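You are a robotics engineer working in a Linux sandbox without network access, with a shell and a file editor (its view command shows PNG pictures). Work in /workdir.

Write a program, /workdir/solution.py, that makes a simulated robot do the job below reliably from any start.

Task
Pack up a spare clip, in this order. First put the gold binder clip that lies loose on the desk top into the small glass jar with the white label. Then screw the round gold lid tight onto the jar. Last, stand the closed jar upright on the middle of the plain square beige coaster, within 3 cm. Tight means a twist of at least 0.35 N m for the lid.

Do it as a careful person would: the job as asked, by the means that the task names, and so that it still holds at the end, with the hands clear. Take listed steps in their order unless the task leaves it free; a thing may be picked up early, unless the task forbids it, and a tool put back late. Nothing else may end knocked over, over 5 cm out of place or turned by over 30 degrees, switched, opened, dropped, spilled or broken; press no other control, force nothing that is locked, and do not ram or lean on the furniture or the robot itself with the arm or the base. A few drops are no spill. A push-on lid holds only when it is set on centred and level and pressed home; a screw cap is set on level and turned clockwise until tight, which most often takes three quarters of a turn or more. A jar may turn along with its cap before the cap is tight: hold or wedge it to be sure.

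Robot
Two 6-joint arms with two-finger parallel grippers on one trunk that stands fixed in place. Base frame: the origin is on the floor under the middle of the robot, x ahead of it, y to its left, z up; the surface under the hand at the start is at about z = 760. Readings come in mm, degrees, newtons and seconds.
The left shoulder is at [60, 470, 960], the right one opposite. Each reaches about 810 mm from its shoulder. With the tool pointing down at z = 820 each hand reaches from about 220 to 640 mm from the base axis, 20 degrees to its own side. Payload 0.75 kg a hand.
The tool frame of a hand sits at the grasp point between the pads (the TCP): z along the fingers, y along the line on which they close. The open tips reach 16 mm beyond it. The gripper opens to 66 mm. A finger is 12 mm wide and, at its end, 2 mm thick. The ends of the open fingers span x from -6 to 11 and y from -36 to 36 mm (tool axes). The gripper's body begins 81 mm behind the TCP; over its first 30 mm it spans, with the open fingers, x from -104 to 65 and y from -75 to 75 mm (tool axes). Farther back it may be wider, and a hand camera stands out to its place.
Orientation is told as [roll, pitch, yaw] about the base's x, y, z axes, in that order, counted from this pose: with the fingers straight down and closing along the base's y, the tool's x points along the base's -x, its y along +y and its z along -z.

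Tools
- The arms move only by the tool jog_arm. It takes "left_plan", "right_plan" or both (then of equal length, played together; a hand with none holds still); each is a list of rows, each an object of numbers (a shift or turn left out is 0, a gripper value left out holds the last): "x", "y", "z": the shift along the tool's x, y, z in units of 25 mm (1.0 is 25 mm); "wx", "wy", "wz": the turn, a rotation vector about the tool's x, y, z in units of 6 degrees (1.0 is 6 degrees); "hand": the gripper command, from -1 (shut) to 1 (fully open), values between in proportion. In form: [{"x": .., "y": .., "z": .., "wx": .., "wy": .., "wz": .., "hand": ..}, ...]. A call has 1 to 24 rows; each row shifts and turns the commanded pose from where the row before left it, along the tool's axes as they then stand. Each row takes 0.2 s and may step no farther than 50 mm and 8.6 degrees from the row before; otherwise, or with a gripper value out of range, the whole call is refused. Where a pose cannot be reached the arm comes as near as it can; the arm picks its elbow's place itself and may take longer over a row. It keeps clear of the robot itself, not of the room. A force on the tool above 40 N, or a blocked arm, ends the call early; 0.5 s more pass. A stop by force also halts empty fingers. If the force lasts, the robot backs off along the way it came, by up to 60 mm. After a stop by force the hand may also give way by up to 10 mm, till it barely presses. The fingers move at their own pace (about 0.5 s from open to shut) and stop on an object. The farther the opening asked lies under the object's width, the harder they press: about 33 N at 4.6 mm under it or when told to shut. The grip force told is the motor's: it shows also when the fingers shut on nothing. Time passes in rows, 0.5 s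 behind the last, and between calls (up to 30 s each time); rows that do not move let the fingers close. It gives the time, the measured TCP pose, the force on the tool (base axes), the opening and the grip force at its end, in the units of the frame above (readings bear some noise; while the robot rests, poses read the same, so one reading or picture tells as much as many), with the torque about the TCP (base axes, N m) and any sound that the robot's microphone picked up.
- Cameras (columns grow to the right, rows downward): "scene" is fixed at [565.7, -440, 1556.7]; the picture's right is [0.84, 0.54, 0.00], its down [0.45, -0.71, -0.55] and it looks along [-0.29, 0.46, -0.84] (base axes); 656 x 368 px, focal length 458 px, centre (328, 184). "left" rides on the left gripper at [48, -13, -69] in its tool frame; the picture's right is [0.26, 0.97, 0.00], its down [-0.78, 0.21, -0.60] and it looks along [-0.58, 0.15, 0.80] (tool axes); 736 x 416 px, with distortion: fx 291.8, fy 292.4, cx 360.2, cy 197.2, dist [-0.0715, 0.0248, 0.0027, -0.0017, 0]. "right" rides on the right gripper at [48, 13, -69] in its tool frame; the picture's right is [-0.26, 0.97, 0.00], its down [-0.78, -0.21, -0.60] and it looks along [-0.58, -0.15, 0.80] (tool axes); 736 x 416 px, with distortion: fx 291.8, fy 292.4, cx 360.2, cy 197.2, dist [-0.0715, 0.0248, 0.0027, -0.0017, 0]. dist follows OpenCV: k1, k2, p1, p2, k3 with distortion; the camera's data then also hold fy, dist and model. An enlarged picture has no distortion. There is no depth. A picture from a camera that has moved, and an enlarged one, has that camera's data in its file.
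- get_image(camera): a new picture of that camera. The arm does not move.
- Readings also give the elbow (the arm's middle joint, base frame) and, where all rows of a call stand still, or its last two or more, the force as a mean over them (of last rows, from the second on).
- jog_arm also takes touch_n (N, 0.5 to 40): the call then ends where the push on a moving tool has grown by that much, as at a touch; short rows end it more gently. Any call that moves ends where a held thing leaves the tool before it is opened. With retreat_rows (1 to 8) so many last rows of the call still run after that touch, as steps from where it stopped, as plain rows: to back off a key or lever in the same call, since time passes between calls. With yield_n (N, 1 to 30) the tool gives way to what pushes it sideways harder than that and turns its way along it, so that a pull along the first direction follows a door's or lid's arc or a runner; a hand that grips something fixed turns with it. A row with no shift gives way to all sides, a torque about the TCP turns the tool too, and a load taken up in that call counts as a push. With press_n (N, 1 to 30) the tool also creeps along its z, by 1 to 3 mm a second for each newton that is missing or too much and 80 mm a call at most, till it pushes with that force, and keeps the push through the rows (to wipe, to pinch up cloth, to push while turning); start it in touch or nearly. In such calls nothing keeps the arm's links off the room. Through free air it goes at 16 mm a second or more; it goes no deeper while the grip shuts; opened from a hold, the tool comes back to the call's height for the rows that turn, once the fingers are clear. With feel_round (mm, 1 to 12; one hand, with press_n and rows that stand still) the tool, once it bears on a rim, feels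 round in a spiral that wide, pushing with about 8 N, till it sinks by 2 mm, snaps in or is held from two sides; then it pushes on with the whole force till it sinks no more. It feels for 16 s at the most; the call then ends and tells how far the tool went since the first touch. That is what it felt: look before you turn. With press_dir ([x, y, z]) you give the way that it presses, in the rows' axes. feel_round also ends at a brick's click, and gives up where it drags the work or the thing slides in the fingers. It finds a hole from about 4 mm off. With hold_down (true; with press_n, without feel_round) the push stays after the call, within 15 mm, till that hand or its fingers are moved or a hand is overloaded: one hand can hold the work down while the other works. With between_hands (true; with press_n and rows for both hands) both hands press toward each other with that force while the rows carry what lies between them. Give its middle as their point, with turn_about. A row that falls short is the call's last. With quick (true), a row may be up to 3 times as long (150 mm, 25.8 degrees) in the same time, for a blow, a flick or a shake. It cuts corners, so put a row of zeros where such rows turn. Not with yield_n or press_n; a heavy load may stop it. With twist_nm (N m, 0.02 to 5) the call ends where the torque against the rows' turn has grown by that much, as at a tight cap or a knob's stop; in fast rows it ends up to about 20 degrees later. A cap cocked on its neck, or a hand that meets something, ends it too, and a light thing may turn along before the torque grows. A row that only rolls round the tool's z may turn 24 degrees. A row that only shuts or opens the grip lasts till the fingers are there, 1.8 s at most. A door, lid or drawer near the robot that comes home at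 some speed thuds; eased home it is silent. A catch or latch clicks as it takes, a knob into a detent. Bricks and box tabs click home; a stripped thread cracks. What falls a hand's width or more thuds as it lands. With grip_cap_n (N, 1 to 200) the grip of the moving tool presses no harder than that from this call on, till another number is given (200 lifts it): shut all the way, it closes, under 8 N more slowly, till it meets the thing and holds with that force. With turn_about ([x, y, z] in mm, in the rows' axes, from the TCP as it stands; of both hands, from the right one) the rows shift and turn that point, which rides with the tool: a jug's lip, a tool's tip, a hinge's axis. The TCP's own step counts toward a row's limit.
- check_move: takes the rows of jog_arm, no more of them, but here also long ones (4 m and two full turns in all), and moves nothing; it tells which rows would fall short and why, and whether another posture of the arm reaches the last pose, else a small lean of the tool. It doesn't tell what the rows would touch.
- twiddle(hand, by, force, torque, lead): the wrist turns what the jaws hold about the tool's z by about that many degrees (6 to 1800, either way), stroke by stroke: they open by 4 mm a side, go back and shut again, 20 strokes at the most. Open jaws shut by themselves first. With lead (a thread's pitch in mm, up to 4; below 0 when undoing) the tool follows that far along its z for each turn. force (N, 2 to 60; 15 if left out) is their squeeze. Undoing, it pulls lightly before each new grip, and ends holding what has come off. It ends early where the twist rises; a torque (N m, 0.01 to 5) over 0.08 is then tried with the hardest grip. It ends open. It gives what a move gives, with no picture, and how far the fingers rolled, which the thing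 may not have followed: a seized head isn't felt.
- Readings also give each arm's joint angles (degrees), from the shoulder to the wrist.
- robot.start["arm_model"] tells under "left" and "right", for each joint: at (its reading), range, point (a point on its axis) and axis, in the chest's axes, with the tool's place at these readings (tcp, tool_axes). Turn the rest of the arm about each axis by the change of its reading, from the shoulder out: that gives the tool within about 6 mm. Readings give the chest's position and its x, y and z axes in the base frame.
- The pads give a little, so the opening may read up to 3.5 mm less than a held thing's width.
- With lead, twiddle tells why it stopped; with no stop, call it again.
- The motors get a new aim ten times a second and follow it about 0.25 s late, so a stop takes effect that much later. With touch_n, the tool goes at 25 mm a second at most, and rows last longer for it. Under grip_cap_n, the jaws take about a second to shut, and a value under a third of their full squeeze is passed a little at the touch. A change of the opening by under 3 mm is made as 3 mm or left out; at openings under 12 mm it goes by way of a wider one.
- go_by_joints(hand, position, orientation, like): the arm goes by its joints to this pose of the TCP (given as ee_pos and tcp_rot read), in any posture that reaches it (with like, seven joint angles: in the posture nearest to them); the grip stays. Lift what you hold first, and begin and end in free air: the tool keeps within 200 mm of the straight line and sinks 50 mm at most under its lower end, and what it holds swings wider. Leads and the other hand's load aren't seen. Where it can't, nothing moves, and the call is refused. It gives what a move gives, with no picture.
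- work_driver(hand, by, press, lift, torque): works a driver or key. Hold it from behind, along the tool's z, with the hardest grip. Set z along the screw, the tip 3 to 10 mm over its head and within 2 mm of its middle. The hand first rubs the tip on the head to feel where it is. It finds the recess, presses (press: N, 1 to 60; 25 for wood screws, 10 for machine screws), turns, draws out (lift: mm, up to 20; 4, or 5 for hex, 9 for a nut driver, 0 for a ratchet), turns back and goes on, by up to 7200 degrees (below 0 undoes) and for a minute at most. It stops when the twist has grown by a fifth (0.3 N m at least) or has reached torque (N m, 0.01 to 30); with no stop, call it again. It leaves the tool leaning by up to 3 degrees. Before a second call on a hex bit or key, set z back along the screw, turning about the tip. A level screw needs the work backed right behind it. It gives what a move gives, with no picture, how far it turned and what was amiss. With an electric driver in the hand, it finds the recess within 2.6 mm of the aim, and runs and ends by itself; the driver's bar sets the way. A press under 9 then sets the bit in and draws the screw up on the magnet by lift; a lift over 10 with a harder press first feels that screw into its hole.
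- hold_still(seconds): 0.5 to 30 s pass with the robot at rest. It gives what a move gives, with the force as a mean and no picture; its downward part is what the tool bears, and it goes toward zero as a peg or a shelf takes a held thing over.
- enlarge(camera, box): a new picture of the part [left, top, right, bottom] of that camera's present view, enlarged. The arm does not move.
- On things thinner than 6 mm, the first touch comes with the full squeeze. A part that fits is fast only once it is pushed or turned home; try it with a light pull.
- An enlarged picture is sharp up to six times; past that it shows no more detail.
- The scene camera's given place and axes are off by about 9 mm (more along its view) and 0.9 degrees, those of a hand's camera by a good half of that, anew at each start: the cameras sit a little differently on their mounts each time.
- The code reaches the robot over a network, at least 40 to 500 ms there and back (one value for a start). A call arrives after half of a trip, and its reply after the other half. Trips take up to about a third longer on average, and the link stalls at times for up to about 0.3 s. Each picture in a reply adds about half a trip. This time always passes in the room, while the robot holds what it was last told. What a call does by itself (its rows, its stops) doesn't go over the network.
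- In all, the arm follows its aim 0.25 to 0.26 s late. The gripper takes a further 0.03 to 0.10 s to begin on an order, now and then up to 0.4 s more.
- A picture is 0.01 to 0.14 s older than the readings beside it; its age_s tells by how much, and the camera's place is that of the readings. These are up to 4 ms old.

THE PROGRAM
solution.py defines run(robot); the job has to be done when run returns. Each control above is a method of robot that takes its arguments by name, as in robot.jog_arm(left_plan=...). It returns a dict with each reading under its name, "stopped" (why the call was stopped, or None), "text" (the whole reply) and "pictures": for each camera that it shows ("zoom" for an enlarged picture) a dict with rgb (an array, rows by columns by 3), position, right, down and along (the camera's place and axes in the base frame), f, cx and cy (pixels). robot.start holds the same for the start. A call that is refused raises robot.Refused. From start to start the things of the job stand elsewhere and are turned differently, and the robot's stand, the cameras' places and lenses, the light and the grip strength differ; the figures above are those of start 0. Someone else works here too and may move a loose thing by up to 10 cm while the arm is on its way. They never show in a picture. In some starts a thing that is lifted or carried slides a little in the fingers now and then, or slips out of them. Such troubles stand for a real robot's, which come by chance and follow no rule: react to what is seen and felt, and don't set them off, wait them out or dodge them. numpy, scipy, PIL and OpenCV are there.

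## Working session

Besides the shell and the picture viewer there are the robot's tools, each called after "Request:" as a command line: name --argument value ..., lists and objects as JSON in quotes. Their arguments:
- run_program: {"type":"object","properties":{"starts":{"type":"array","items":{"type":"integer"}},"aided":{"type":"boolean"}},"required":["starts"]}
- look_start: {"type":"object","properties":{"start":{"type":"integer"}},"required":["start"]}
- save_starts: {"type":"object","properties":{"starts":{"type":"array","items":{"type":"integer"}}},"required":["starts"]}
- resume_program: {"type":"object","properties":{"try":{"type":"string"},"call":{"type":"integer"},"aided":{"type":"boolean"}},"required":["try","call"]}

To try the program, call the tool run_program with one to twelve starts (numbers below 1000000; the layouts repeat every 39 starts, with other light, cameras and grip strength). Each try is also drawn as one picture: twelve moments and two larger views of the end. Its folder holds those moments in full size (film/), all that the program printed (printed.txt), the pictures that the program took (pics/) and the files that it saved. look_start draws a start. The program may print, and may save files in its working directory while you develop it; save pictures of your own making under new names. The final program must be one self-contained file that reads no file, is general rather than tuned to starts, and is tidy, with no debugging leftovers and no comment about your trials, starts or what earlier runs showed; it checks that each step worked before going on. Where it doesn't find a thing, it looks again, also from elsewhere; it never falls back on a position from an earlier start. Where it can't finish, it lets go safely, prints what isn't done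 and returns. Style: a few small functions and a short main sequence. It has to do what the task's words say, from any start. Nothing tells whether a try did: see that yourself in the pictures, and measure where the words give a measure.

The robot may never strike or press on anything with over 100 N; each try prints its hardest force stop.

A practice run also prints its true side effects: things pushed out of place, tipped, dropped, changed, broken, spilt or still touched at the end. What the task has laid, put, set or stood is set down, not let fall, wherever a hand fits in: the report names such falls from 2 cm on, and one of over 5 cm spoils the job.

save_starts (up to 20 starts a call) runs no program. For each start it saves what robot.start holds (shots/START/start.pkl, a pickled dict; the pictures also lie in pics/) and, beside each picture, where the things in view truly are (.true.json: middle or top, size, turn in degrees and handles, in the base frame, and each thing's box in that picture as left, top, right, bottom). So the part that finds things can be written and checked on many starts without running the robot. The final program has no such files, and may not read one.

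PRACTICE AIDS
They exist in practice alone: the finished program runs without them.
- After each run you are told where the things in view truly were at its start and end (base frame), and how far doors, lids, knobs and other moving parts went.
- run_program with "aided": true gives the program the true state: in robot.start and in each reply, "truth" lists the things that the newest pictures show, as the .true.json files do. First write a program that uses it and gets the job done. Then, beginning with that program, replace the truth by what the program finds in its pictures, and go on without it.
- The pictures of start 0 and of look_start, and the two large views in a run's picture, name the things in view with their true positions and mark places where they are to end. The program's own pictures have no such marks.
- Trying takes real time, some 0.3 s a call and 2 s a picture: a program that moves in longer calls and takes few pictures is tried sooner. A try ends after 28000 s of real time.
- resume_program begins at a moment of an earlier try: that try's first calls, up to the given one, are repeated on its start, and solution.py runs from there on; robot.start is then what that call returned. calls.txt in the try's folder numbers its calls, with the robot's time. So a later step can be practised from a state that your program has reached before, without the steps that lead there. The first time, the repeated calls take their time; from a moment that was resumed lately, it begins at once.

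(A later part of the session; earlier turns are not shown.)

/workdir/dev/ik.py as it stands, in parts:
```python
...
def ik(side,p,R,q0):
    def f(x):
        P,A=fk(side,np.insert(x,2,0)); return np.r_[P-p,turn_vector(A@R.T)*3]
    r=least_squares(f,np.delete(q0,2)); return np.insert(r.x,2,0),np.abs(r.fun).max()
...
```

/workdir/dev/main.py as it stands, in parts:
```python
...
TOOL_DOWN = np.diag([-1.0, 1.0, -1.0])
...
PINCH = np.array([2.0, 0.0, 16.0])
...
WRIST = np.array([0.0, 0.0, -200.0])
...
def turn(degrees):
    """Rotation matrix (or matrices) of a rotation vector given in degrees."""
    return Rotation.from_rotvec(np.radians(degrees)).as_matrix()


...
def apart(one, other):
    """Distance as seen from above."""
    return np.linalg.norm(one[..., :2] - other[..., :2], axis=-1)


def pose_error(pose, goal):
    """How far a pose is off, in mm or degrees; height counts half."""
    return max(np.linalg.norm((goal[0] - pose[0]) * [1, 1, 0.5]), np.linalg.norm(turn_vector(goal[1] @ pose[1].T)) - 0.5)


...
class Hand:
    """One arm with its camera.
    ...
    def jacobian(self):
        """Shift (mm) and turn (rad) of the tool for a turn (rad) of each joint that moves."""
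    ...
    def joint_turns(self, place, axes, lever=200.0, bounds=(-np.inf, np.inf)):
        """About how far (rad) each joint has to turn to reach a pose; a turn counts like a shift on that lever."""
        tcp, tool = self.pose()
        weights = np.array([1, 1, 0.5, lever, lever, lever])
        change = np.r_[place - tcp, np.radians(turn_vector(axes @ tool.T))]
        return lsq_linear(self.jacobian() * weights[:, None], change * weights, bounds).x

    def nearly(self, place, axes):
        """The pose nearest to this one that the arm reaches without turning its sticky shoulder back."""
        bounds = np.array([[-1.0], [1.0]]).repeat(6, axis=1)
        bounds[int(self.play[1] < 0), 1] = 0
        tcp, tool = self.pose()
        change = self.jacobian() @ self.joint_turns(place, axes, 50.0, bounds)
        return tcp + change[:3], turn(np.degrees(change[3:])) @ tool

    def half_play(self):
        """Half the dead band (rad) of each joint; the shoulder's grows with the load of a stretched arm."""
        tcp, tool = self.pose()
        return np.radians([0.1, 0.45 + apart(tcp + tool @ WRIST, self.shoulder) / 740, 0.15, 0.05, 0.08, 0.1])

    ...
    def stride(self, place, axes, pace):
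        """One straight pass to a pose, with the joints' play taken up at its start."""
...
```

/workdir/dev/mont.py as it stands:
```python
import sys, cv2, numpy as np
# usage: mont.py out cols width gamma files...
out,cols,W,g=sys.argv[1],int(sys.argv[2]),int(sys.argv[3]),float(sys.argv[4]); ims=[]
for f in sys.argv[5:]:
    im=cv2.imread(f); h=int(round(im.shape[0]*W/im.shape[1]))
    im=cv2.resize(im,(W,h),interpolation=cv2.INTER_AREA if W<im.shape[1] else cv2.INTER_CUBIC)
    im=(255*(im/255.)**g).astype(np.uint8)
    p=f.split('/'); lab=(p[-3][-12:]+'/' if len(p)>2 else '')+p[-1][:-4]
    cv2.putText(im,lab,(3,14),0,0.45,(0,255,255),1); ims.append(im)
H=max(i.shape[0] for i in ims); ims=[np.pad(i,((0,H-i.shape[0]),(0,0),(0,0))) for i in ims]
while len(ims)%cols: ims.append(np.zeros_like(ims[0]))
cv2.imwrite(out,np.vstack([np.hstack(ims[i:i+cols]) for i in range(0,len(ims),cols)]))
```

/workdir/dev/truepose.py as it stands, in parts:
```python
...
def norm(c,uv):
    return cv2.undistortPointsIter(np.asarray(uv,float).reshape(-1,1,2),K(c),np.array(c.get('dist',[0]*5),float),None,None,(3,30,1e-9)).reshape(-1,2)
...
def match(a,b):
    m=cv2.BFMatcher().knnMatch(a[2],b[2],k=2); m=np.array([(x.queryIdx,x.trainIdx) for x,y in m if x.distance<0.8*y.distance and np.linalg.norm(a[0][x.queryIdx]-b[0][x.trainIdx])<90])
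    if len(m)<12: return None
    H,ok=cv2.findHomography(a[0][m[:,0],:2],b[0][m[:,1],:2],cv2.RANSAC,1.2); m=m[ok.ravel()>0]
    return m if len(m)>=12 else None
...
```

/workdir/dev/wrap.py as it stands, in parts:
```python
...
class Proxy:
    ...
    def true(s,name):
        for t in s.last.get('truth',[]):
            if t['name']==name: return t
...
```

```bash
cd /workdir && cat > dev/seg.sh <<'EOF'
#!/bin/bash
# usage: seg.sh RUNGLOB from to [grep -v pattern]
sed -n "$2,$3p" $(ls -d /workdir/runs/$1)/trace.txt | grep -Ev "${4:-^ *scan}" | grep -Ev '^ *(> (measure_ring|sight_held|release|put_back|locate)|< (measure_ring))' | sed -E 's/([^ ]) +/\1 /g; s/\[ /[/g; s/^ +//' | cut -c1-${5:-170}
EOF
chmod +x dev/seg.sh; n=$(grep -n '> pick_clip' runs/025_start10/trace.txt | head -1 | cut -d: -f1); dev/seg.sh '025*t10' $((n-22)) $((n+95)) '^ *(scan|fit_solid v..? )'
```

```text
fit_ring v68 -> ([361.1 -16.5 833. ] n[-0.8 -0.5] 0.70)
lean R[-2.1 -0.2 0. ]
< sight_ring [360.4 -17. 833.1]
< sight_jar [360.4 -17. 833.1]
> sight_ring L [360.4 -17. 833.1] R[-46.4 58.7 66.3] tipped
#69 124.70 l 4 [352.3 2.6 911.9] [0.1 -0.5 -57.6] [-1.2 1.9 -8.7] [-0.27, -0.21, 0.02] w 65.9 0.0
#70 126.10 l 0 {hand:left} [315.3 74.7 940. ] [0.8 4.4 -57.2] [12.2 -20.6 0.8] [0.16, 0.12, 0.0] w 65.9 0.1
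#71 131.50 l 24 [359.6 24.8 948.2] [-15.5 59.9 44.2] [18.1 -13.4 -5.1] [0.06, 0.06, -0.34] w 65.9 0.1
#72 133.20 l 5 [369.6 16.8 953.2] [6.3 66.7 82.6] [15.7 -11. -5.4] [-0.03, 0.04, -0.36] w 65.9 0.1
#73 134.70 l 4 [367.8 12.3 916.6] [1.1 68.4 77.9] [0.6 1.6 4.9] [-0.25, 0.14, -0.19] w 65.9 0.0
fit_ring v74 -> ([339.4 -31.2 837.4] n[6. 0.2] 0.82)
lean R[-1.9 -6.2 -0.1]
#75 137.80 l 4 [350.4 -9.3 883.2] [18.8 68. 94.5] [-12.3 10.3 6.4] [0.28, -0.22, 0.15] w 65.9 0.1
#76 139.10 l 3 [351.9 -11. 885.4] [18.3 68.4 94. ] [-11.2 10.3 3.6] [0.16, -0.14, 0.14] w 65.9 0.0
fit_ring v77 -> ([347.7 -31. 835.3] n[0.4 1.8] 0.87)
lean R[-0.1 -6.6 -0.2]
< sight_ring [348.1 -29.4 834.7]
> pick_clip L
> sight_clip L
#78 141.40 l 6 [353.6 -12.4 963.4] [19. 68.4 94.8] [-1.6 0.7 -9.3] [0.03, -0.1, 0.34] w 65.9 0.2
#79 143.80 l 0 {hand:left} [327.5 87.4 935.6] [-5.6 7.1 -54.5] [0.9 0.8 -8.5] [-0.26, -0.13, 0.09] w 65.9 0.0
#80 145.30 l 4 [345.6 121.4 958. ] [0.8 1.1 -51. ] [13.2 -17.4 1.9] [0.19, 0.34, -0.01] w 65.9 0.0
< locate [376.3 81. 768. ]
#82 147.20 l 5 [371.3 90.1 917.2] [1.5 1.6 -50.6] [-13.1 16.7 -2.2] [0.01, 0.06, -0.03] w 65.9 0.0
#83 148.50 l 3 [372.8 86.6 902.9] [1.3 1.4 -50.8] [2.1 -3.1 5.7] [0.32, 0.12, 0.03] w 65.9 0.1
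fit_clip v84 -> ([369.3 79.3 771.4] R[0. 0. 105.] 0.73)
< sight_clip ([369.3 79.3 771.4] R[0. 0. 105.])
#85 152.30 l 1 {hand:0.39} [372.5 86.9 901.7] [1.2 1.6 -50.8] [0.7 1.3 3.6] [0.03, 0.13, -0.02] w 46.1 0.0
#86 154.50 l 8 [357.7 123.3 917.3] [0.3 -17.9 -75.1] [13.6 -13.6 -1.7] [0.24, 0.26, -0.04] w 46.1 0.2
#87 155.80 l 3 [358.4 122.9 900.7] [0.6 -18.1 -75.3] [0.8 -2.4 5.9] [0.28, 0.2, -0.07] w 46.1 0.1
#88 157.20 l 4 [360.4 108.9 852.3] [-0.1 -17.6 -74.9] [-10.2 11.6 2.9] [0.27, 0.2, -0.11] w 46.1 0.0
#89 158.50 l 3 [362.3 103.9 856.4] [0.4 -18.1 -75.6] [-9.9 12.6 0.7] [-0.23, -0.15, 0.05] w 46.1 0.1
#91 160.60 l 4 [358. 90.4 809.4] [0.3 -17.7 -73.7] [-8.2 11.2 4.4] [0.15, 0.34, -0.05] w 46.1 0.1
> take L [363.8 74.3 762.6] R[-12.8 -17.2 -72.3] (21.00 28.00)
#93 162.70 l 4 [361.4 80.7 790.9] [0.7 -17.9 -73.2] [-9. 12.5 5.1] [0.15, 0.29, -0.04] w 46.1 0.1
#94 164.20 l 4 [363.6 76.3 778. ] [0.3 -17.9 -73.1] [-9. 9.8 5. ] [0.22, 0.19, -0.1] w 46.1 0.1
#95 165.80 l 1 {hand:-1.00} [364.7 74.8 777.9] [0.5 -18.3 -73.1] [-5.1 6.4 5.2] [0.17, 0.2, 0.02] w 24.1 21.8
TRUE binder clip [366, 73, 768] -165 1
#96 167.40 l 5 [362.9 76.1 792. ] [0. -17.6 -73.2] [-1.7 1.5 -11.1] [-0.26, -0.17, 0.1] w 24.1 22.3
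TRUE binder clip [364, 74, 782] -165 0
< sight_held ([2. -0.2 22.1] R[31.8 0. 177.2])
< pick_clip ([2. -0.2 22.1] R[31.8 0. 177.2])
> bring_to_mouth L [348.1 -29.4 834.7] .. .. ([2. -0.2 22.1] R[31.8 0. 177.2]) R[-46.2 58.5 66.4] (8 -4) tipped
#98 170.10 l 7 [363.4 76.3 917.1] [0. -17.6 -73.2] [0.2 1.7 -10.2] [-0.27, -0.12, 0.02] w 24.1 22.0
TRUE binder clip [362, 72, 908] -166 1
#99 171.60 l 0 {hand:left} [321.5 83. 953.6] [1. 2.4 -56.3] [-10.4 17.5 -3.9] [-0.26, -0.09, -0.02] w 24.1 22.1
TRUE binder clip [314, 81, 941] -150 20
#100 177.20 l 24 [346.1 1. 938.3] [-9.3 61.8 46.4] [18.1 -15.4 -5.8] [0.09, 0.06, -0.32] w 24.1 21.8
TRUE binder clip [345, -12, 941] -32 83
#101 179.00 l 6 [354.2 -16.6 940.8] [23.1 67.4 98.7] [16.6 -13.1 -6.3] [-0.01, 0.04, -0.36] w 24.1 21.8
TRUE binder clip [360, -27, 943] -9 90
#102 180.50 l 4 [353.2 -18.1 895.8] [19.5 70.1 95.4] [3. -2.2 5. ] [0.26, -0.19, 0.15] w 24.1 22.0
TRUE binder clip [360, -28, 896] -9 91
#103 181.70 l 3 [351. -16.6 892.2] [19.9 70.1 95.9] [3.9 -2.4 5.2] [0.25, -0.15, 0.11] w 24.1 21.6
TRUE binder clip [358, -26, 892] -9 91
fit_solid v104 -> ([346.3 -38.7 885.9] R[78.5 62.5 -79.1] 0.91)
< sight_held ([1.2 0.2 23.7] R[31.8 0. 177.2])
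TRUE binder clip [357, -26, 892] -9 91
fit_ring v105 -> ([348.2 -29.5 834.7] n[0. 0.] 0.68)
#106 184.60 l 5 [349. -15.4 870.1] [18.9 69.8 94.4] [-6.6 3.3 5.9] [0.3, -0.18, 0.16] w 24.1 22.0
TRUE binder clip [355, -25, 870] -9 91
#107 185.80 l 3 [349.8 -14.6 870.1] [19.3 69.8 94.7] [-11.3 7.3 4.5] [0.14, -0.11, 0.33] w 24.1 22.2
TRUE binder clip [356, -24, 870] -9 91
#108 187.10 l 3 [351.5 -14.3 871.3] [20. 70.1 95.7] [-12. 9.5 5.1] [0.28, -0.21, 0.16] w 24.1 21.9
TRUE binder clip [358, -24, 871] -9 91
#109 188.50 l 4 [353.5 -16.5 863.8] [19.3 70.6 95. ] [-11.8 11. 7.3] [0.27, -0.2, 0.21] w 24.1 22.3
TRUE binder clip [360, -26, 863] -9 91
#110 189.80 l 3 [353.6 -16.6 863.7] [18.7 70.7 94.4] [-2.1 2. 6.8] [0.15, -0.07, -0.03] w 24.1 21.7
#111 191.00 l 3 [354. -16.7 863.6] [18. 70.8 93.8] [4.1 -1.1 6.3] [-0.16, 0.07, -0.29] w 24.1 21.3
TRUE binder clip [361, -26, 863] -9 91
#112 192.30 l 3 [353.9 -16.7 863.6] [18.7 70.8 94.5] [11.5 -7.7 7.2] [-0.13, -0.1, -0.24] w 24.1 21.6
TRUE binder clip [360, -26, 863] -9 91
#113 193.50 l 3 [353.4 -16.3 863.6] [19.2 70.8 95.2] [12.4 -10.6 6.4] [-0.34, 0.04, -0.13] w 24.1 22.0
< bring_to_mouth ([348.2 -29.5 834.7] [1.2 0.2 23.7])
#114 194.60 l 1 {hand:0.18} [350.4 -13.1 856.5] [20.7 69.3 96.4] [5.4 -3.5 7. ] [-0.07, 0.09, -0.23] w 39.2 0.1
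TRUE binder clip [356, -26, 856] -16 86
#115 196.20 l 5 [349.1 -13.3 885. ] [20.6 68.5 96.2] [10.3 -8.4 -10.4] [-0.25, 0.12, -0.17] w 39.2 0.1
TRUE binder clip [354, -25, 852] -15 87
#116 197.30 l 1 {hand:1.00} [349. -13.3 885.2] [20.6 68.5 96.2] [10.5 -8.9 -8.8] [0.19, -0.25, 0.16] w 65.9 0.0
> clip_shows_in_jar L [348.2 -29.5 834.7] 76.66
#117 199.10 l 6 [334.4 -42.1 890.9] [10.5 50.3 84.8] [-0.6 2. -8.1] [-0.02, 0.24, -0.23] w 65.9 0.1
fit_ring v118 -> ([351.8 -25.4 833.3] n[2. 4.3] 0.86)
< clip_shows_in_jar False
!!! TROUBLE put_clip_in_jar the clip does not show in the jar
> clear_hands <class '__main__.Refused'>
#119 200.60 l 1 {hand:1.00} [334.6 -42.6 891.7] [10.3 50.4 84.6] [0.6 0.5 -8. ] [-0.03, 0.21, -0.19] w 65.9 0.1
#120 201.40 l 1 {hand:1.00} [334.7 -42.8 892.2] [10.2 50.4 84.5] [2.2 0.5 -7.5] [-0.08, 0.19, -0.17] w 65.9 0.0
#121 202.90 l 4 [335.2 -42.4 924. ] [10.5 50. 84.9] [-1.1 1. -8.4] [-0.15, -0.2, 0.31] w 65.9 0.1
#122 205.00 l 0 {hand:left} [337.9 94.8 934.6] [-5.4 7.1 -53. ] [0.4 -0.5 -8.6] [-0.31, -0.13, 0.09] w 65.9 0.0
#123 208.20 l 13 [264.2 339.7 986.6] [0.3 -0.8 -0.3] [11.6 -8.5 2.5] [-0.27, -0.22, -0.03] w 65.9 0.0
#124 209.10 r 1 {hand:1.00} [259.4 -340.6 984.1] [0.4 -2.7 -0.2] [0.9 0.3 -0.2] [0.01, -0.02, -0.03] w 65.9 0.0
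#125 209.90 r 1 {hand:1.00} [259.4 -340.6 984.2] [0.4 -2.7 -0.2] [0.7 0.5 1.1] [0.02, 0.04, -0.01] w 65.9 0.0
> put_clip_in_jar 
> sight_clip 
```

```bash
cd /workdir && python dev/mont.py view/a.png 2 640 0.7 runs/025_start10/v/104.png runs/025_start10/v/105.png runs/025_start10/v/118.png runs/025_start10/v/145.png; grep 'TRUE binder' runs/025_start10/trace.txt | tail -3; python - <<'EOF'
import json
for t in json.load(open('/workdir/shots/10/pics/000_scene.true.json')) if True else []:
    if isinstance(t,dict) and t['name'] in('binder clip','clip jar','bead jar','lid'): print(t)
EOF
```

```text
  TRUE binder clip [360, -26, 863] -9 91
 TRUE binder clip [356, -26, 856] -16 86
 TRUE binder clip [354, -25, 852] -15 87
```

View /workdir/view/a.png

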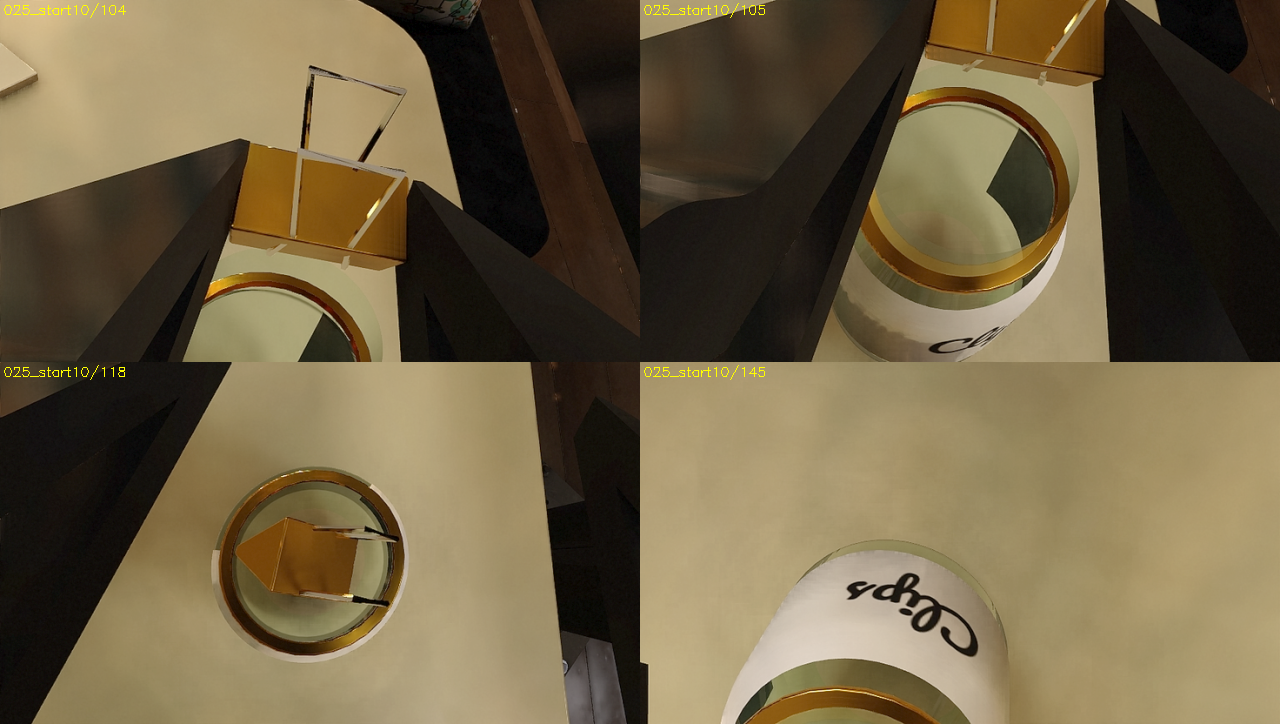

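```bash
cd /workdir && dev/seg.sh '025*t9' 478 494; echo; dev/seg.sh '025*t11' 545 556; echo; dev/seg.sh '025*t12' 312 331;  head -c 700 shots/10/pics/000_scene.true.json; python dev/mont.py view/a.png 2 640 0.7 runs/025_start12/v/156.png runs/025_start12/v/188.png runs/025_start12/v/220.png runs/025_start12/v/252.png
```

```text
#229 369.00 r 11 [326.1 3.3 990.1] [0.6 -6. 60.4] [-13.4 -24.2 -9.2] [0.33, -0.09, -0.04] w 65.7 0.1
< locate [349.4 44.2 848.5]
#231 370.80 r 5 [342.8 35.7 922.7] [0.6 -11.1 51.9] [-0.6 -2.6 4.5] [-0.29, 0.26, 0.04] w 65.7 0.1
> sight_lid R [349.4 44.2 837.5] R[4. -8.4 51.4] (85 48)
#232 371.90 r 3 [343.5 35.9 918.2] [0.5 -11.5 51.4] [9.8 16.6 2. ] [-0.26, 0.24, 0.03] w 65.7 0.0
fit_solid v233 -> ([346.9 41.9 842.6] R[0. 0. 0.] 0.89)
#234 373.90 r 4 [342.6 38.9 883.9] [0.9 -11.1 51.3] [2.7 4.1 5.2] [-0.36, 0.07, 0.03] w 65.7 0.1
#235 375.10 r 3 [341.1 36. 883.4] [0.7 -10.2 51.3] [-11.7 -21.1 -2.3] [0.31, -0.07, -0.02] w 65.7 0.0
#236 376.30 r 3 [342.8 38.5 892.5] [0.8 -10.4 51.2] [-13.9 -23.2 -2.7] [0.33, -0.13, -0.02] w 65.7 0.0
fit_solid v237 -> ([347. 42.3 842. ] R[0. 0. 0.] 0.88)
< sight_lid [347. 42.3 842. ]
> take R [347. 42.3 844. ] R[4. -8.4 51.4] (38 50)
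#238 378.30 r 4 [346.6 43.3 868.2] [0.6 -11.3 51.8] [2. 5.2 5.8] [-0.28, 0.22, -0.02] w 65.7 0.0
#239 379.50 r 3 [344.1 36.6 856.2] [0.6 -10.2 51.7] [13.7 25.9 -1.5] [-0.32, 0.17, 0.05] w 65.7 0.0
!!! TROUBLE take the right arm cannot reach [345. 40. 874.]

< locate [351.9 37.6 848.5]
#253 431.40 r 5 [346.1 30.8 922.9] [-2.2 -9.4 53.1] [3.4 5.4 6.4] [-0.33, 0.29, 0.0] w 65.7 0.0
> sight_lid R [351.9 37.6 837.5] R[3.7 -7.4 52.6] (85 48)
#254 432.70 r 3 [344.5 29.9 916.5] [-2.2 -9.2 53.1] [10.9 20. 3.8] [-0.43, 0.09, 0.0] w 65.7 0.0
fit_solid v255 -> ([348.8 37.3 837.9] R[0. 0. 0.] 0.92)
#256 434.90 r 4 [347.2 33.9 879.4] [-2.2 -9. 53.2] [3.8 4.4 7.5] [-0.33, 0.31, -0.01] w 65.7 0.0
fit_solid v257 -> ([348.7 38. 837.2] R[0. 0. 0.] 0.89)
< sight_lid [348.7 38. 837.2]
> take R [348.7 38. 839.2] R[3.7 -7.4 52.6] (38 50)
#258 436.90 r 3 [347.2 34.9 855. ] [-2.3 -8.6 52.6] [3.7 4. 5.4] [-0.33, 0.29, -0.02] w 65.7 0.1
#259 438.40 r 4 [345.8 33.3 849.3] [-2.5 -8.4 52.9] [13.4 24.2 -2.5] [-0.37, 0.09, -0.06] w 65.7 0.0
!!! TROUBLE take the right arm cannot reach [347. 36. 869.]

lean R[-4.9 -6.6 -0.1]
#147 253.90 r 4 [341. 21. 891.1] [8.2 -8.9 59.8] [-13.7 -20.5 -3.1] [0.17, -0.24, -0.08] w 66.0 0.0
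#148 255.20 r 3 [343.8 23. 887.8] [8.7 -8.9 59.3] [-13.5 -21. -2.4] [0.3, -0.16, -0.01] w 66.0 0.1
fit_ring v149 -> ([352.5 41.1 838.5] n[-0.5 0.5] 0.81)
lean R[-4.4 -6.1 -0.1]
< sight_ring [352.1 41.5 838.5]
< sight_jar [352.1 41.5 838.5]
> hold_jar R [352.1 41.5 838.5]
#150 257.30 r 4 [345.5 24.3 912.9] [8.7 -8.6 58.9] [-0.3 -1.2 -8.2] [0.33, -0.18, -0.02] w 66.0 0.0
#151 258.70 r 0 {hand:right} [295.3 -60.9 939.8] [7.8 1.4 59.9] [10.5 17.9 -0.6] [0.29, -0.23, -0.08] w 66.0 0.0
#152 262.00 r 0 {hand:right} [294.8 -62.2 943.9] [27.1 -73.7 33.8] [8.2 11.3 -7.6] [-0.35, 0.22, -0.04] w 66.0 0.0
#153 263.30 r 3 [300.2 -47.9 943. ] [32.1 -75.3 29.2] [-5. -10.3 5.6] [-0.34, 0.14, 0.05] w 66.0 0.1
#154 264.80 r 4 [302.3 -44.3 896.6] [31.5 -75.4 29.9] [-3.8 -8.8 8. ] [-0.38, 0.21, 0.03] w 66.0 0.0
#155 266.70 r 6 [311.1 -31.2 842.9] [32.5 -75.7 28.9] [-5.5 -7.4 9.1] [-0.34, 0.22, -0.1] w 66.0 0.1
fit_ring v156 -> ([364.4 42. 798.2] n[1.8 -0. ] 0.17)
!!! TROUBLE measure_ring the jar is not where it was
> clear_hands <class '__main__.Refused'>
{"time_s": 0.0, "things": [{"name": "binder clip", "centre": [365.0, 74.0, 768.0], "size": [25.0, 30.0, 16.0], "yaw": -166.0, "tilt": 0, "foot_top_z": [760.0, 776.0], "box": [352, 256, 374, 273]}, {"name": "bead jar", "top": [533.0, -41.0, 764.0], "size": [38.0, 38.0], "yaw": -158.0}, {"name": "clip jar", "centre": [533.0, -41.0, 804.0], "size": [56.0, 56.0, 88.0], "yaw": -158.0, "tilt": 0, "foot_top_z": [760.0, 848.0], "box": [217, 228, 256, 290]}, {"name": "chipboard blank", "centre": [496.0, -176.0, 762.0], "size": [90.0, 90.0, 4.0], "yaw": -42.0, "tilt": 0, "foot_top_z": [760.0, 764.0], "box": [184, 212, 243, 245]}, {"name": "lid", "centre": [520.0, 190.0, 767.0], "size": [47.0, 47.0, 15
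```

View /workdir/view/a.png

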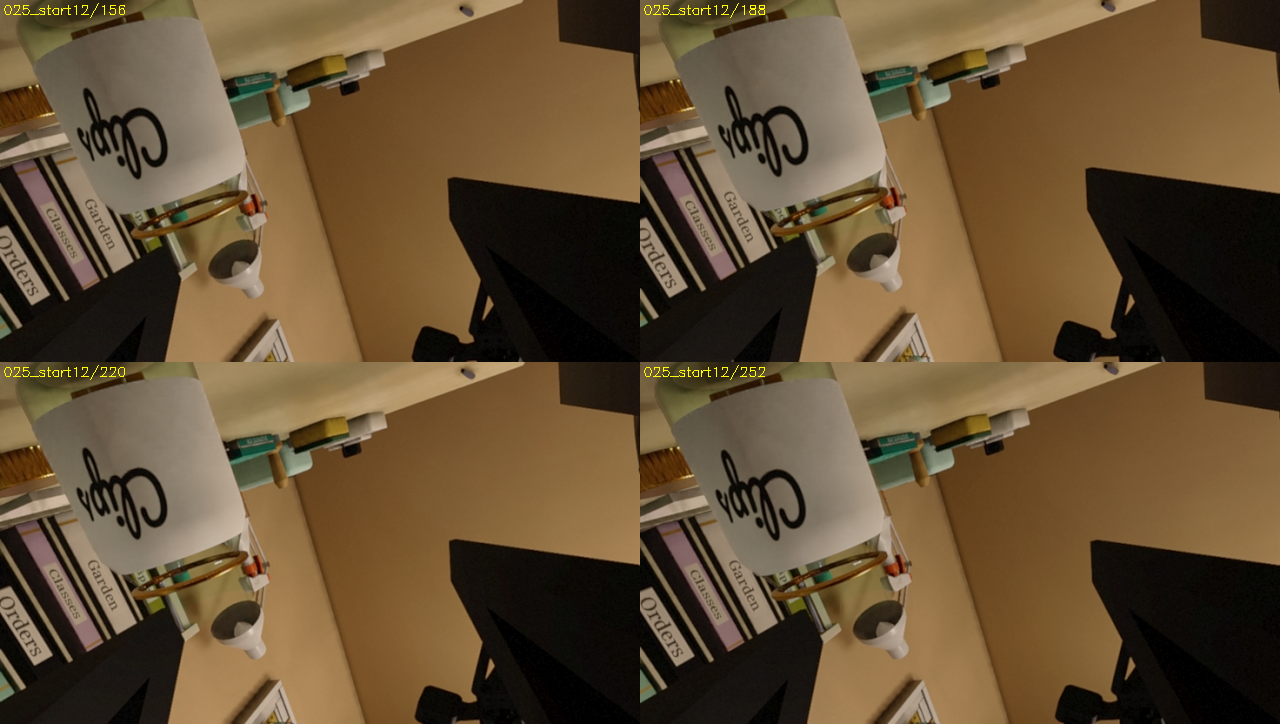

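```bash
cd /workdir && cat > dev/t3.py <<'EOF'
import re,glob,sys
from main import *
sh={'l':np.array([60,470,960.]),'r':np.array([60,-470,960.])}
for d in sorted(glob.glob('/workdir/runs/025*')):
    ctx=[];out={}
    for l in open(d+'/trace.txt'):
        m=re.match(r'( *)> (\w+)',l)
        if m: ctx=ctx[:len(m.group(1))]+[m.group(2)]
        m=re.match(r' *#(\d+) \S+ ([lr]) \d+ .*?\[(.*?)\] \[(.*?)\]',l)
        if m:
            p=np.array(m.group(3).split(),float); R=Rotation.from_euler('xyz',np.array(m.group(4).split(),float),degrees=True).as_matrix()@TOOL_DOWN
            w=np.linalg.norm(p+R@WRIST-sh[m.group(2)]); k=m.group(2)+':'+'/'.join(ctx[1:3])
            out[k]=max(out.get(k,0),w)
    print(d[-7:],{k:int(v) for k,v in out.items() if v>583})
st=__import__('pickle').load(open('/workdir/shots/0/start.pkl','rb'))['arm_model']['left']; P=np.array(st['point'])
print(np.linalg.norm(P[3]-P[1]),np.linalg.norm(P[5]-P[3]),np.linalg.norm(P[5]-st['tcp']))
EOF
cd dev && python t3.py
```

```text
start10 {}
start11 {}
start12 {}
start13 {}
_start2 {}
_start5 {}
_start8 {}
_start9 {'l:seat_lid/pick_lid': 593, 'l:seat_lid/bring_to_mouth': 594}
305.8651009840776 300.0547283413477 199.71807629756503
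```

```bash
cd /workdir && cat > dev/t3.py <<'EOF'
import re,glob,sys
from ik import *
np.set_printoptions(precision=2)
def show(run,a,b):
    d=glob.glob('/workdir/runs/'+run)[0]; last=None
    for l in open(d+'/trace.txt'):
        m=re.match(r' *#(\d+) \S+ ([lr]) \d+ .*?\[(.*?)\] \[(.*?)\] \[(.*?)\]',l)
        if m and a<=int(m.group(1))<=b:
            side={'l':'left','r':'right'}[m.group(2)]
            p=np.array(m.group(3).split(),float); R=Rotation.from_euler('xyz',np.array(m.group(4).split(),float),degrees=True).as_matrix()@TOOL_DOWN
            q,e=ik(side,p,R,np.array(st[side+'_joint angles'])); print(m.group(1),p,q[[0,1,3,4,5,6]],m.group(5))
show('025*t9',231,239); print(); show('025*t11',253,259)
EOF
cd dev && python t3.py; grep -n 'lean' ../runs/025_start9/trace.txt | sed -n '7,12p'
```

```text
231 [342.8  35.7 922.7] [61.2  41.22 54.1  -1.24 73.69  9.42] -0.6 -2.6  4.5
232 [343.5  35.9 918.2] [61.24 41.15 55.14 -1.53 72.35 10.06]  9.8 16.6  2. 
234 [342.6  38.9 883.9] [61.31 43.37 57.66 -1.11 67.94 10.19] 2.7 4.1 5.2
235 [341.1  36.  883.4] [61.32 43.34 57.7  -1.15 68.85 10.23] -11.7 -21.1  -2.3
236 [342.8  38.5 892.5] [61.27 43.52 55.63 -1.08 70.53 10.22] -13.9 -23.2  -2.7
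238 [346.6  43.3 868.2] [61.25 45.54 56.71 -1.36 66.56  9.76] 2.  5.2 5.8
239 [344.1  36.6 856.2] [61.09 45.38 59.23 -1.17 65.29  9.68] 13.7 25.9 -1.5

253 [346.1  30.8 922.9] [61.49 42.43 51.69 -3.63 76.98  9.07] 3.4 5.4 6.4
254 [344.5  29.9 916.5] [61.58 42.33 53.07 -3.64 75.9   9.23] 10.9 20.   3.8
256 [347.2  33.9 879.4] [61.52 45.2  54.92 -3.66 71.38  9.35] 3.8 4.4 7.5
258 [347.2  34.9 855. ] [61.61 47.15 55.98 -3.87 68.83 10.28] 3.7 4.  5.4
259 [345.8  33.3 849.3] [61.71 47.15 57.08 -4.05 67.95 10.21] 13.4 24.2 -2.5
275:   lean R[-1.8  0.4 -0. ]
280:   lean R[-2.6  1.  -0. ]
293:  lean R[-2.8 -0.3 -0. ]
298:  lean R[-2.9 -0.1 -0. ]
303:  lean R[-3.1  0.1 -0. ]
315:   lean R[-0.  -6.5  0. ]
```

```bash
cd /workdir && cat > dev/t3.py <<'EOF'
import re,glob,sys
import ik as K
from ik import *
np.set_printoptions(precision=2)
K.st=st=pickle.load(open('/workdir/shots/9/start.pkl','rb'))
def readings(run):
    d=glob.glob('/workdir/runs/'+run)[0]; out={}
    for l in open(d+'/trace.txt'):
        m=re.match(r' *#(\d+) \S+ ([lr]) \d+ .*?\[(.*?)\] \[(.*?)\] \[(.*?)\]',l)
        if m and int(m.group(1))>225:
            side={'l':'left','r':'right'}[m.group(2)]
            p=np.array(m.group(3).split(),float); e=np.array(m.group(4).split(),float); R=Rotation.from_euler('xyz',e,degrees=True).as_matrix()@TOOL_DOWN
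            q,_=ik(side,p,R,np.array(st[side+'_joint angles'])); out[int(m.group(1))]={side+'_ee_pos':p,side+'_tcp_rot':e,side+'_joint angles':q,'stopped':None}
    return out
Rd=readings('025*t9')
class Rob:
    start=st
    def jog_arm(s,**k): return Rd[s.seq.pop(0)]
r=Rob(); h=Hand(r,'right'); h.reading=Rd[236]; r.seq=[238,239]
L=[l for l in open('/workdir/runs/025_start9/trace.txt') if 'lean' in l]; print(L[-12:])
lean=np.array(sys.argv[1:4],float); h.leans['down']=turn(lean); h.play=-h.half_play()
axes=turn([4,-8.4,51.4])@TOOL_DOWN; goal=np.array([347,42.3,844])-axes@PINCH-14*axes[:,2]
print(goal, ik('right',goal,turn(lean).T@axes,Rd[236]['right_joint angles']))
for i in range(2):
    print('turns',np.degrees(h.joint_turns(goal,axes)),'play',np.degrees(h.play)); e=h.nearly(goal,axes); print('easy',e[0],pose_error(e,(goal,axes)),np.degrees(h.joint_turns(*e))); h.stride(goal,axes,12)
print('turns',np.degrees(h.joint_turns(goal,axes)),'play',np.degrees(h.play))
EOF
cd dev && awk '/> sight_jar R/{f=1} f&&/lean/{print}' ../runs/025_start9/trace.txt | head -3; python t3.py 0 0 0 | head -0; 
```

```text
Exception ignored on flushing sys.stdout:
BrokenPipeError: [Errno 32] Broken pipe
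```

```bash
cd /workdir/dev && awk '/> sight_jar R/{f=1} f&&/ lean/{print}' ../runs/025_start9/trace.txt | head -3; grep -n 'sight_jar\|sight_ring\|lean' ../runs/025_start9/trace.txt | cut -c1-100 | sed -n '14,34p'
```

```text
224:   < sight_ring [425.5 -22.  834.4]
264: > sight_jar  R
270:  > sight_ring R [345.   38.  833.5] R[ 4.2 -7.2 60.6]
275:   lean R[-1.8  0.4 -0. ]
280:   lean R[-2.6  1.  -0. ]
281:  < sight_ring [345.4  40.8 835.2]
282: < sight_jar [345.4  40.8 835.2]
293:  lean R[-2.8 -0.3 -0. ]
298:  lean R[-2.9 -0.1 -0. ]
303:  lean R[-3.1  0.1 -0. ]
308:  > sight_ring L [345.4  40.8 835.2] R[  0.    0.  -74.2]
315:   lean R[-0.  -6.5  0. ]
321:   lean R[ 1.2 -5.  -0. ]
322:  < sight_ring [352.8  51.5 836.7]
```

```bash
cd /workdir/dev && python t3.py -2.6 1.0 0 | tail -7
```

```text
['   lean R[ 1.1 -3.9 -0. ]\n', '  lean R[-1. -3.  0.]\n', '  lean R[-0.2 -2.2  0. ]\n', '    lean R[-1.4  0.8  0. ]\n', '    lean R[-2.7  1.6  0. ]\n', '   lean R[-1.8  0.4 -0. ]\n', '   lean R[-2.6  1.  -0. ]\n', '  lean R[-2.8 -0.3 -0. ]\n', '  lean R[-2.9 -0.1 -0. ]\n', '  lean R[-3.1  0.1 -0. ]\n', '   lean R[-0.  -6.5  0. ]\n', '   lean R[ 1.2 -5.  -0. ]\n']
[345.29  40.19 873.94] (array([61.19, 44.04,  0.  , 58.4 , -1.29, 66.  , 10.11]), np.float64(3.410605131648481e-13))
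turns [-0.08  0.41  2.98 -0.19 -4.63 -0.15] play [-0.1  -1.2  -0.15 -0.05 -0.08 -0.1 ]
easy [345.24  40.1  874.01] 0.10435755280211101 [-0.08 -0.    3.78 -0.19 -5.45 -0.14]
turns [-0.05 -1.49  1.72  0.05 -0.6   0.36] play [-0.1  -0.29  0.15 -0.   -0.08  0.1 ]
easy [345.29  40.19 873.94] 0.0 [-0.05 -1.49  1.72  0.05 -0.6   0.36]
turns [ 0.11 -1.38 -0.72 -0.13  0.65  0.43] play [ 0.01 -1.2  -0.15 -0.05  0.08  0.1 ]
```

```bash
cd /workdir && cat > dev/t3.py <<'EOF'
import re,glob,sys
import ik as K
from ik import *
np.set_printoptions(precision=2)
def table(d):
    s=int(d.split('start')[-1]); K.st=st=pickle.load(open(f'/workdir/shots/{s%39}/start.pkl','rb'))
    class Rob: start=st
    H={x:Hand(Rob,x) for x in('left','right')}; Q={x:np.array(st[x+'_joint angles']) for x in H}; out=[]
    for l in open(d+'/trace.txt'):
        m=re.match(r' *#(\d+) \S+ ([lr]) (\d+) (.*?)\[(.*?)\] \[(.*?)\] \[(.*?)\] \[(.*?)\] w (\S+) (\S+)',l)
        if m:
            side={'l':'left','r':'right'}[m.group(2)]; A=lambda i: np.array(m.group(i).replace(',',' ').split(),float)
            p=A(5); R=Rotation.from_euler('xyz',A(6),degrees=True).as_matrix()@TOOL_DOWN
            q,e=ik(side,p,R,Q[side])
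            if e>0.1 or abs(q[4])>150: q,e=ik(side,p,R,np.array(st[side+'_joint angles']))
            h=H[side]; h.reading={side+'_ee_pos':p,side+'_tcp_rot':A(6),side+'_joint angles':q}
            J=h.jacobian(); J[:3]/=1000; tau=J.T@np.r_[A(7),A(8)]
            out.append((int(m.group(1)),side,m.group(4),(q-Q[side])[[0,1,3,4,5,6]],tau,apart(p+R@WRIST,h.shoulder),float(m.group(10)),q)); Q[side]=q
    return out
if __name__=='__main__':
  for d in sorted(glob.glob('/workdir/runs/025*'))[:8]:
    T=table(d)
    for side in('left','right'):
      o=[]
      for j in (0,1,2):
        for sg in(1,-1):
            v=[t[4][j] for t in T if t[1]==side and not t[2].strip() and t[6]<5 and 0.7<sg*t[3][j]<12 and t[5]>500 and abs(t[7][4])<30 and t[7][5]>30]
            o.append('%5.2f/%4.2f'%(np.median(v),np.subtract(*np.percentile(v,[85,15]))/2) if v else '-')
      print(d[-7:],side[0],*o)
EOF
cd dev && python t3.py
```

```text
start10 l  0.13/0.00  0.46/0.00  0.08/1.94 -1.62/0.00 -4.12/1.05  4.13/1.19
start10 r -0.49/0.18  0.33/0.00  3.30/0.64 -1.37/0.00 -3.12/1.45  6.58/1.08
start11 l  0.12/0.87 -  1.64/2.97  4.85/0.12 -3.48/1.48  6.10/2.03
start11 r -0.53/0.00 - -3.59/2.68  5.19/0.00 -3.12/1.14  7.08/2.08
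start12 l -0.55/0.19 -0.01/0.16  1.85/1.90 -1.20/0.00 -2.47/0.00  5.83/1.95
start12 r - -0.75/0.10  2.42/0.43  1.40/3.10 -  5.99/2.13
start13 l -1.19/0.00  0.09/0.00  0.10/3.29  4.48/3.02 -3.03/2.08  6.16/2.12
start13 r -0.20/0.00  0.34/0.00  1.88/2.82 -1.28/0.29 -3.83/1.65  5.56/1.95
_start2 l -0.32/0.10 - -2.60/2.81  1.98/3.12 -3.05/1.16  5.99/1.89
_start2 r  0.01/0.00 -  1.45/3.28  5.31/0.00 -3.78/1.49  6.32/1.68
_start5 l -  0.62/0.00 -2.04/2.00  3.98/0.10 -2.07/0.12  3.85/1.71
_start5 r -0.39/0.11  0.45/0.00 -3.52/1.19  3.77/2.79 -5.66/1.79  2.35/0.42
_start8 l -0.57/0.37  0.24/0.07 -2.54/3.39  0.01/3.13 -3.04/1.53  6.43/2.32
_start8 r -0.81/0.00 -  2.30/2.28 -1.82/0.00 -4.87/1.30  6.19/1.20
_start9 l -0.32/0.06  0.86/0.24 -0.42/3.17  4.70/0.06 -4.67/1.42  3.21/2.89
_start9 r -0.39/0.01  0.47/0.00 -3.34/2.29  4.34/1.20 -3.19/0.42  6.22/2.23
```

```bash
cd /workdir && cat > dev/t4.py <<'EOF'
from t3 import *
T=table('/workdir/runs/025_start9')
for t in T:
    if t[1]=='right' and (225<t[0]<275 or 120<t[0]<150): print(t[0],t[2][:14].ljust(14),'dq',np.round(t[3][[0,1,2,4]],1),'tau',np.round(t[4],1),int(t[5]))
EOF
cd dev && python t4.py
```

```text
121 {hand:1.00}    dq [-0.   0.1  0.2 -0.3] tau [ 0.1 -3.7 -3.1  0.1 -0.9  0. ] 548
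122                dq [-0.  -3.7 -2.6  7.3] tau [0.2 4.6 3.1 0.2 0.5 0. ] 544
123                dq [-0.  -0.8 -1.8  2.1] tau [-0.   4.3  1.8 -0.  -0.6  0. ] 543
124                dq [-30.5 -66.1  74.3  -2.9] tau [ 0.3 -0.7 -4.7  0.3 -2.9 -0.1] 223
128                dq [ 30.   58.9 -75.3  17.4] tau [-1.   2.6  6.6 -0.3  4.9  0. ] 520
130                dq [  0.   -0.8  15.4 -22.5] tau [ 0.1  0.4 -3.6  0.  -3.2  0.1] 510
132                dq [-0.1  5.6 -4.7  0.9] tau [-0.   2.2  6.6 -0.1  4.7 -0. ] 529
134                dq [-0.3 -0.2 -4.2  4.7] tau [0.2 4.4 2.6 0.  0.1 0. ] 533
135 {hand:right}   dq [  0.1 -15.3  20.2   3.7] tau [-0.1 -0.4 -5.8 -0.1 -4.6  0. ] 468
136 {hand:right}   dq [   0.6  -12.8   57.7 -121.5] tau [ 0.6  3.8 -1.1 -0.1  1.3  0. ] 275
137                dq [-0.5  2.6 -2.2 -2.6] tau [ 0.6 -2.4  1.6 -0.1 -0.4  0. ] 285
138                dq [ 0.  10.2 -0.6 -9.7] tau [-0.9 -3.   0.9  0.3 -0.9  0. ] 287
139                dq [ 0.4 12.3 -5.8 -6.9] tau [-0.7 -2.8  1.1  0.2 -1.   0. ] 304
141                dq [ 0.2  3.5 -7.3  4.1] tau [ 0.1 -3.2  0.9 -0.1 -1.5 -0.1] 335
143                dq [ 0.   1.7 -3.2  1.2] tau [-0.1 -3.1  1.4  0.1 -1.5 -0. ] 348
145                dq [-0.2  2.9 -7.   4.1] tau [-0.3 -3.   1.1  0.1 -1.4 -0. ] 377
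146 {hand:-1.00}   dq [-0.   0.  -0.1  0.3] tau [ 0.1 -2.   1.4 -0.1 -1.  -0. ] 378
226                dq [-20.8 -43.7  47.   -4. ] tau [ 0.3 -0.4 -4.1  0.3 -2.8 -0. ] 233
227                dq [  8.   33.3 -30.9  -1.6] tau [-0.4  1.6  5.5 -0.2  2.9  0. ] 404
229                dq [ 21.3  23.9 -45.3  17.1] tau [-0.1  3.8  7.6  0.   5.4  0. ] 521
231                dq [  0.8   5.7   3.3 -14. ] tau [-0.4 -2.1 -0.6 -0.1  0.7 -0. ] 540
232                dq [ 0.  -0.1  1.  -1.3] tau [-0.2 -1.6 -4.7 -0.1 -3.5 -0. ] 540
234                dq [ 0.1  2.2  2.5 -4.4] tau [-0.2 -3.  -2.6 -0.2 -0.8 -0.1] 543
235                dq [ 0.  -0.   0.   0.9] tau [-0.   2.9  6.6  0.1  4.5  0. ] 543
236                dq [-0.   0.2 -2.1  1.7] tau [0.5 3.  7.1 0.3 5.1 0. ] 545
238                dq [-0.   2.   1.1 -4. ] tau [ 0.4 -3.6 -3.   0.2 -1.   0. ] 548
239                dq [-0.2 -0.2  2.5 -1.3] tau [ 0.5 -1.8 -7.1  0.1 -5.3 -0.1] 545
242 {hand:1.00}    dq [-0.  -0.1  0.1  0. ] tau [ 0.4 -1.2 -6.5  0.1 -5.1 -0.1] 545
243                dq [ 0.1 -4.4 -1.4  6.3] tau [-0.7  4.4  2.9 -0.2  0.4  0. ] 537
244 {hand:1.00}    dq [ 0.  -0.1  0.  -0.1] tau [-0.6  4.2  2.5 -0.1  0.2 -0. ] 537
245                dq [-31.3 -63.9  69.4   0.5] tau [ 0.2 -0.4 -4.5  0.3 -2.8 -0. ] 227
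246                dq [  8.6  33.2 -29.   -2.4] tau [-0.5  1.6  5.8 -0.2  3.   0.1] 395
248                dq [ -6.7 -32.8  28.1   3.1] tau [ 0.1 -0.3 -4.4  0.3 -3.1  0. ] 230
252                dq [  6.3  33.  -28.4  -2.5] tau [-0.3  1.1  5.2 -0.1  2.8  0.1] 396
254                dq [ 22.1  24.1 -44.4  14.5] tau [-0.6  3.6  7.6 -0.1  5.3  0. ] 518
256                dq [  1.    6.2   0.4 -11. ] tau [-0.4 -4.3 -3.5 -0.1 -1.1 -0. ] 539
257                dq [ 0.   0.4  0.8 -1. ] tau [-0.4 -3.8 -3.3 -0.1 -1.1  0. ] 539
259                dq [ 0.   2.1  3.7 -5.3] tau [-0.4 -3.5 -3.  -0.1 -0.9  0. ] 541
260                dq [ 0.   0.1 -0.7  1.1] tau [0.9 3.2 7.  0.3 4.7 0. ] 542
261                dq [-0.1  0.  -1.2  1. ] tau [ 0.5  3.3  7.1  0.3  4.9 -0. ] 544
263                dq [-0.2  1.7  1.1 -3.2] tau [ 1.3 -3.5 -3.4  0.3 -1.3  0. ] 546
264                dq [ 0.   0.3 -1.2  1.7] tau [-0.4  3.   7.2  0.   5.1 -0. ] 548
265                dq [ 0.   0.  -0.5 -0.1] tau [-0.3  3.5  7.4 -0.1  5.  -0.1] 548
266                dq [ 0.   0.2  1.6 -3.4] tau [-0.2 -3.6 -3.2 -0.2 -1.1 -0.1] 547
267                dq [-0.   0.   1.3 -0.8] tau [-0.1 -3.7 -3.2 -0.2 -1.1 -0.1] 545
268 {hand:-1.00}   dq [ 0.   0.1 -0.1  0.2] tau [-0.3 -2.6 -1.3  0.  -0.   0. ] 545
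269                dq [ 0.  -0.2 -1.3  3.6] tau [-0.6  5.9  3.9 -0.3  0.7 -0.1] 547
270                dq [-0.  -1.  -1.4  0.4] tau [ 0.1  3.8  0.9  0.1 -0.8 -0. ] 546
271                dq [-23.5 -26.3  44.2 -18. ] tau [ 0.3  0.8 -4.9  0.1 -3.3 -0.1] 412
272                dq [-0.  -0.3  1.2 -0.4] tau [-0.3  0.4 -5.1  0.2 -3.2  0.1] 409
273                dq [ 0.3  1.6  1.1 -2.8] tau [-0.3 -2.3 -2.5  0.  -0.6  0. ] 409
274                dq [ 0.1  1.   0.3 -1.1] tau [-0.3 -3.6 -0.3 -0.1  1.4 -0. ] 410
```

```bash
cd /workdir && cat > dev/t4.py <<'EOF'
from t3 import *
for d in sorted(glob.glob('/workdir/runs/025*'))[:8]:
    T=table(d)
    for side in('left','right'):
      o=[]
      for j,lo,hi in ((1,500,600),(1,380,500),(1,200,380),(2,500,600),(2,380,500)):
        for sg in(1,-1):
            v=[t[4][j]-t[4][4] for t in T if t[1]==side and not t[2].strip() and t[6]<5 and 0.7<sg*t[3][j]<25 and lo<t[5]<hi and abs(t[7][4])<20]
            o.append('%5.1f/%3.1f'%(np.median(v),np.subtract(*np.percentile(v,[85,15]))/2) if len(v)>1 else '    -    ')
        o.append('|')
      print(d[-7:],side[0],*o)
EOF
cd dev && python t4.py
```

```text
start10 l  -2.0/0.1     -     |  -2.3/0.2   3.5/1.4 |     -       2.5/0.3 |  -1.8/0.2   2.6/0.2 |  -1.9/0.0   2.2/0.3 |
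start10 r  -2.4/0.3     -     |  -1.5/0.1   4.1/0.1 |     -       2.2/0.5 |  -2.1/0.3   1.9/0.5 |     -       2.7/0.1 |
start11 l  -2.5/0.4   4.8/0.2 |  -2.7/0.5   3.1/0.9 |     -       1.0/1.0 |  -2.0/0.5   2.6/0.6 |  -2.2/0.7   2.7/0.2 |
start11 r  -2.6/0.4     -     |  -1.5/0.2   4.1/0.0 |  -2.0/0.2   3.3/0.4 |  -2.1/0.4   2.3/0.5 |     -       2.7/0.1 |
start12 l  -2.3/0.5     -     |  -1.6/0.3   4.3/0.3 |     -         -     |  -1.9/0.2   1.8/0.5 |  -1.1/0.3   2.5/0.1 |
start12 r  -2.2/0.6   3.8/0.6 |  -1.9/0.5   2.7/0.2 |  -2.1/0.1   2.6/0.4 |  -1.7/0.1   2.3/0.5 |  -2.2/0.0   2.3/0.6 |
start13 l  -2.2/0.5   4.2/0.4 |  -1.7/0.3     -     |     -       1.4/0.1 |  -2.1/0.4   2.4/0.6 |     -       1.9/0.7 |
start13 r  -1.9/0.6   3.7/0.0 |  -2.5/0.6   3.1/0.2 |  -1.9/0.3   2.8/0.6 |  -1.4/0.3   1.9/0.4 |     -       1.4/0.6 |
_start2 l  -2.4/0.4   4.6/0.5 |  -2.6/0.7   3.5/0.5 |     -         -     |  -2.0/0.4   2.3/0.5 |  -2.2/0.5   2.6/0.3 |
_start2 r  -2.6/0.5     -     |  -1.7/0.2     -     |  -1.9/0.5   3.3/0.7 |  -1.8/0.5   2.4/0.5 |  -2.0/0.2   2.6/0.2 |
_start5 l  -2.4/0.4   4.3/0.0 |  -2.2/0.5   3.5/0.4 |     -       1.1/0.3 |  -1.7/0.1   2.3/0.4 |  -1.8/0.4   2.1/0.5 |
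_start5 r  -3.0/0.2   4.1/0.3 |  -1.7/0.6     -     |  -2.0/0.2   3.0/0.8 |  -1.7/0.4   2.4/0.2 |  -2.1/0.0   2.6/0.3 |
_start8 l  -2.3/0.7   4.0/1.7 |  -2.3/0.6   3.3/0.2 |     -         -     |  -1.8/0.5   2.3/0.3 |  -2.0/0.3   2.2/0.6 |
_start8 r  -2.4/0.3     -     |  -1.9/0.1   3.6/0.1 |  -2.0/0.3   3.3/0.8 |  -2.0/0.1   1.7/0.8 |     -       2.8/0.2 |
_start9 l  -2.4/0.5   4.7/0.0 |  -2.5/0.6   4.2/0.4 |     -         -     |  -2.0/0.3   2.4/1.5 |  -2.2/1.5   2.5/0.5 |
_start9 r  -2.5/0.4   4.1/0.4 |  -1.3/0.1   3.8/0.1 |  -1.8/0.2   3.4/0.7 |  -2.1/0.4   2.2/0.3 |     -       2.8/0.1 |
```

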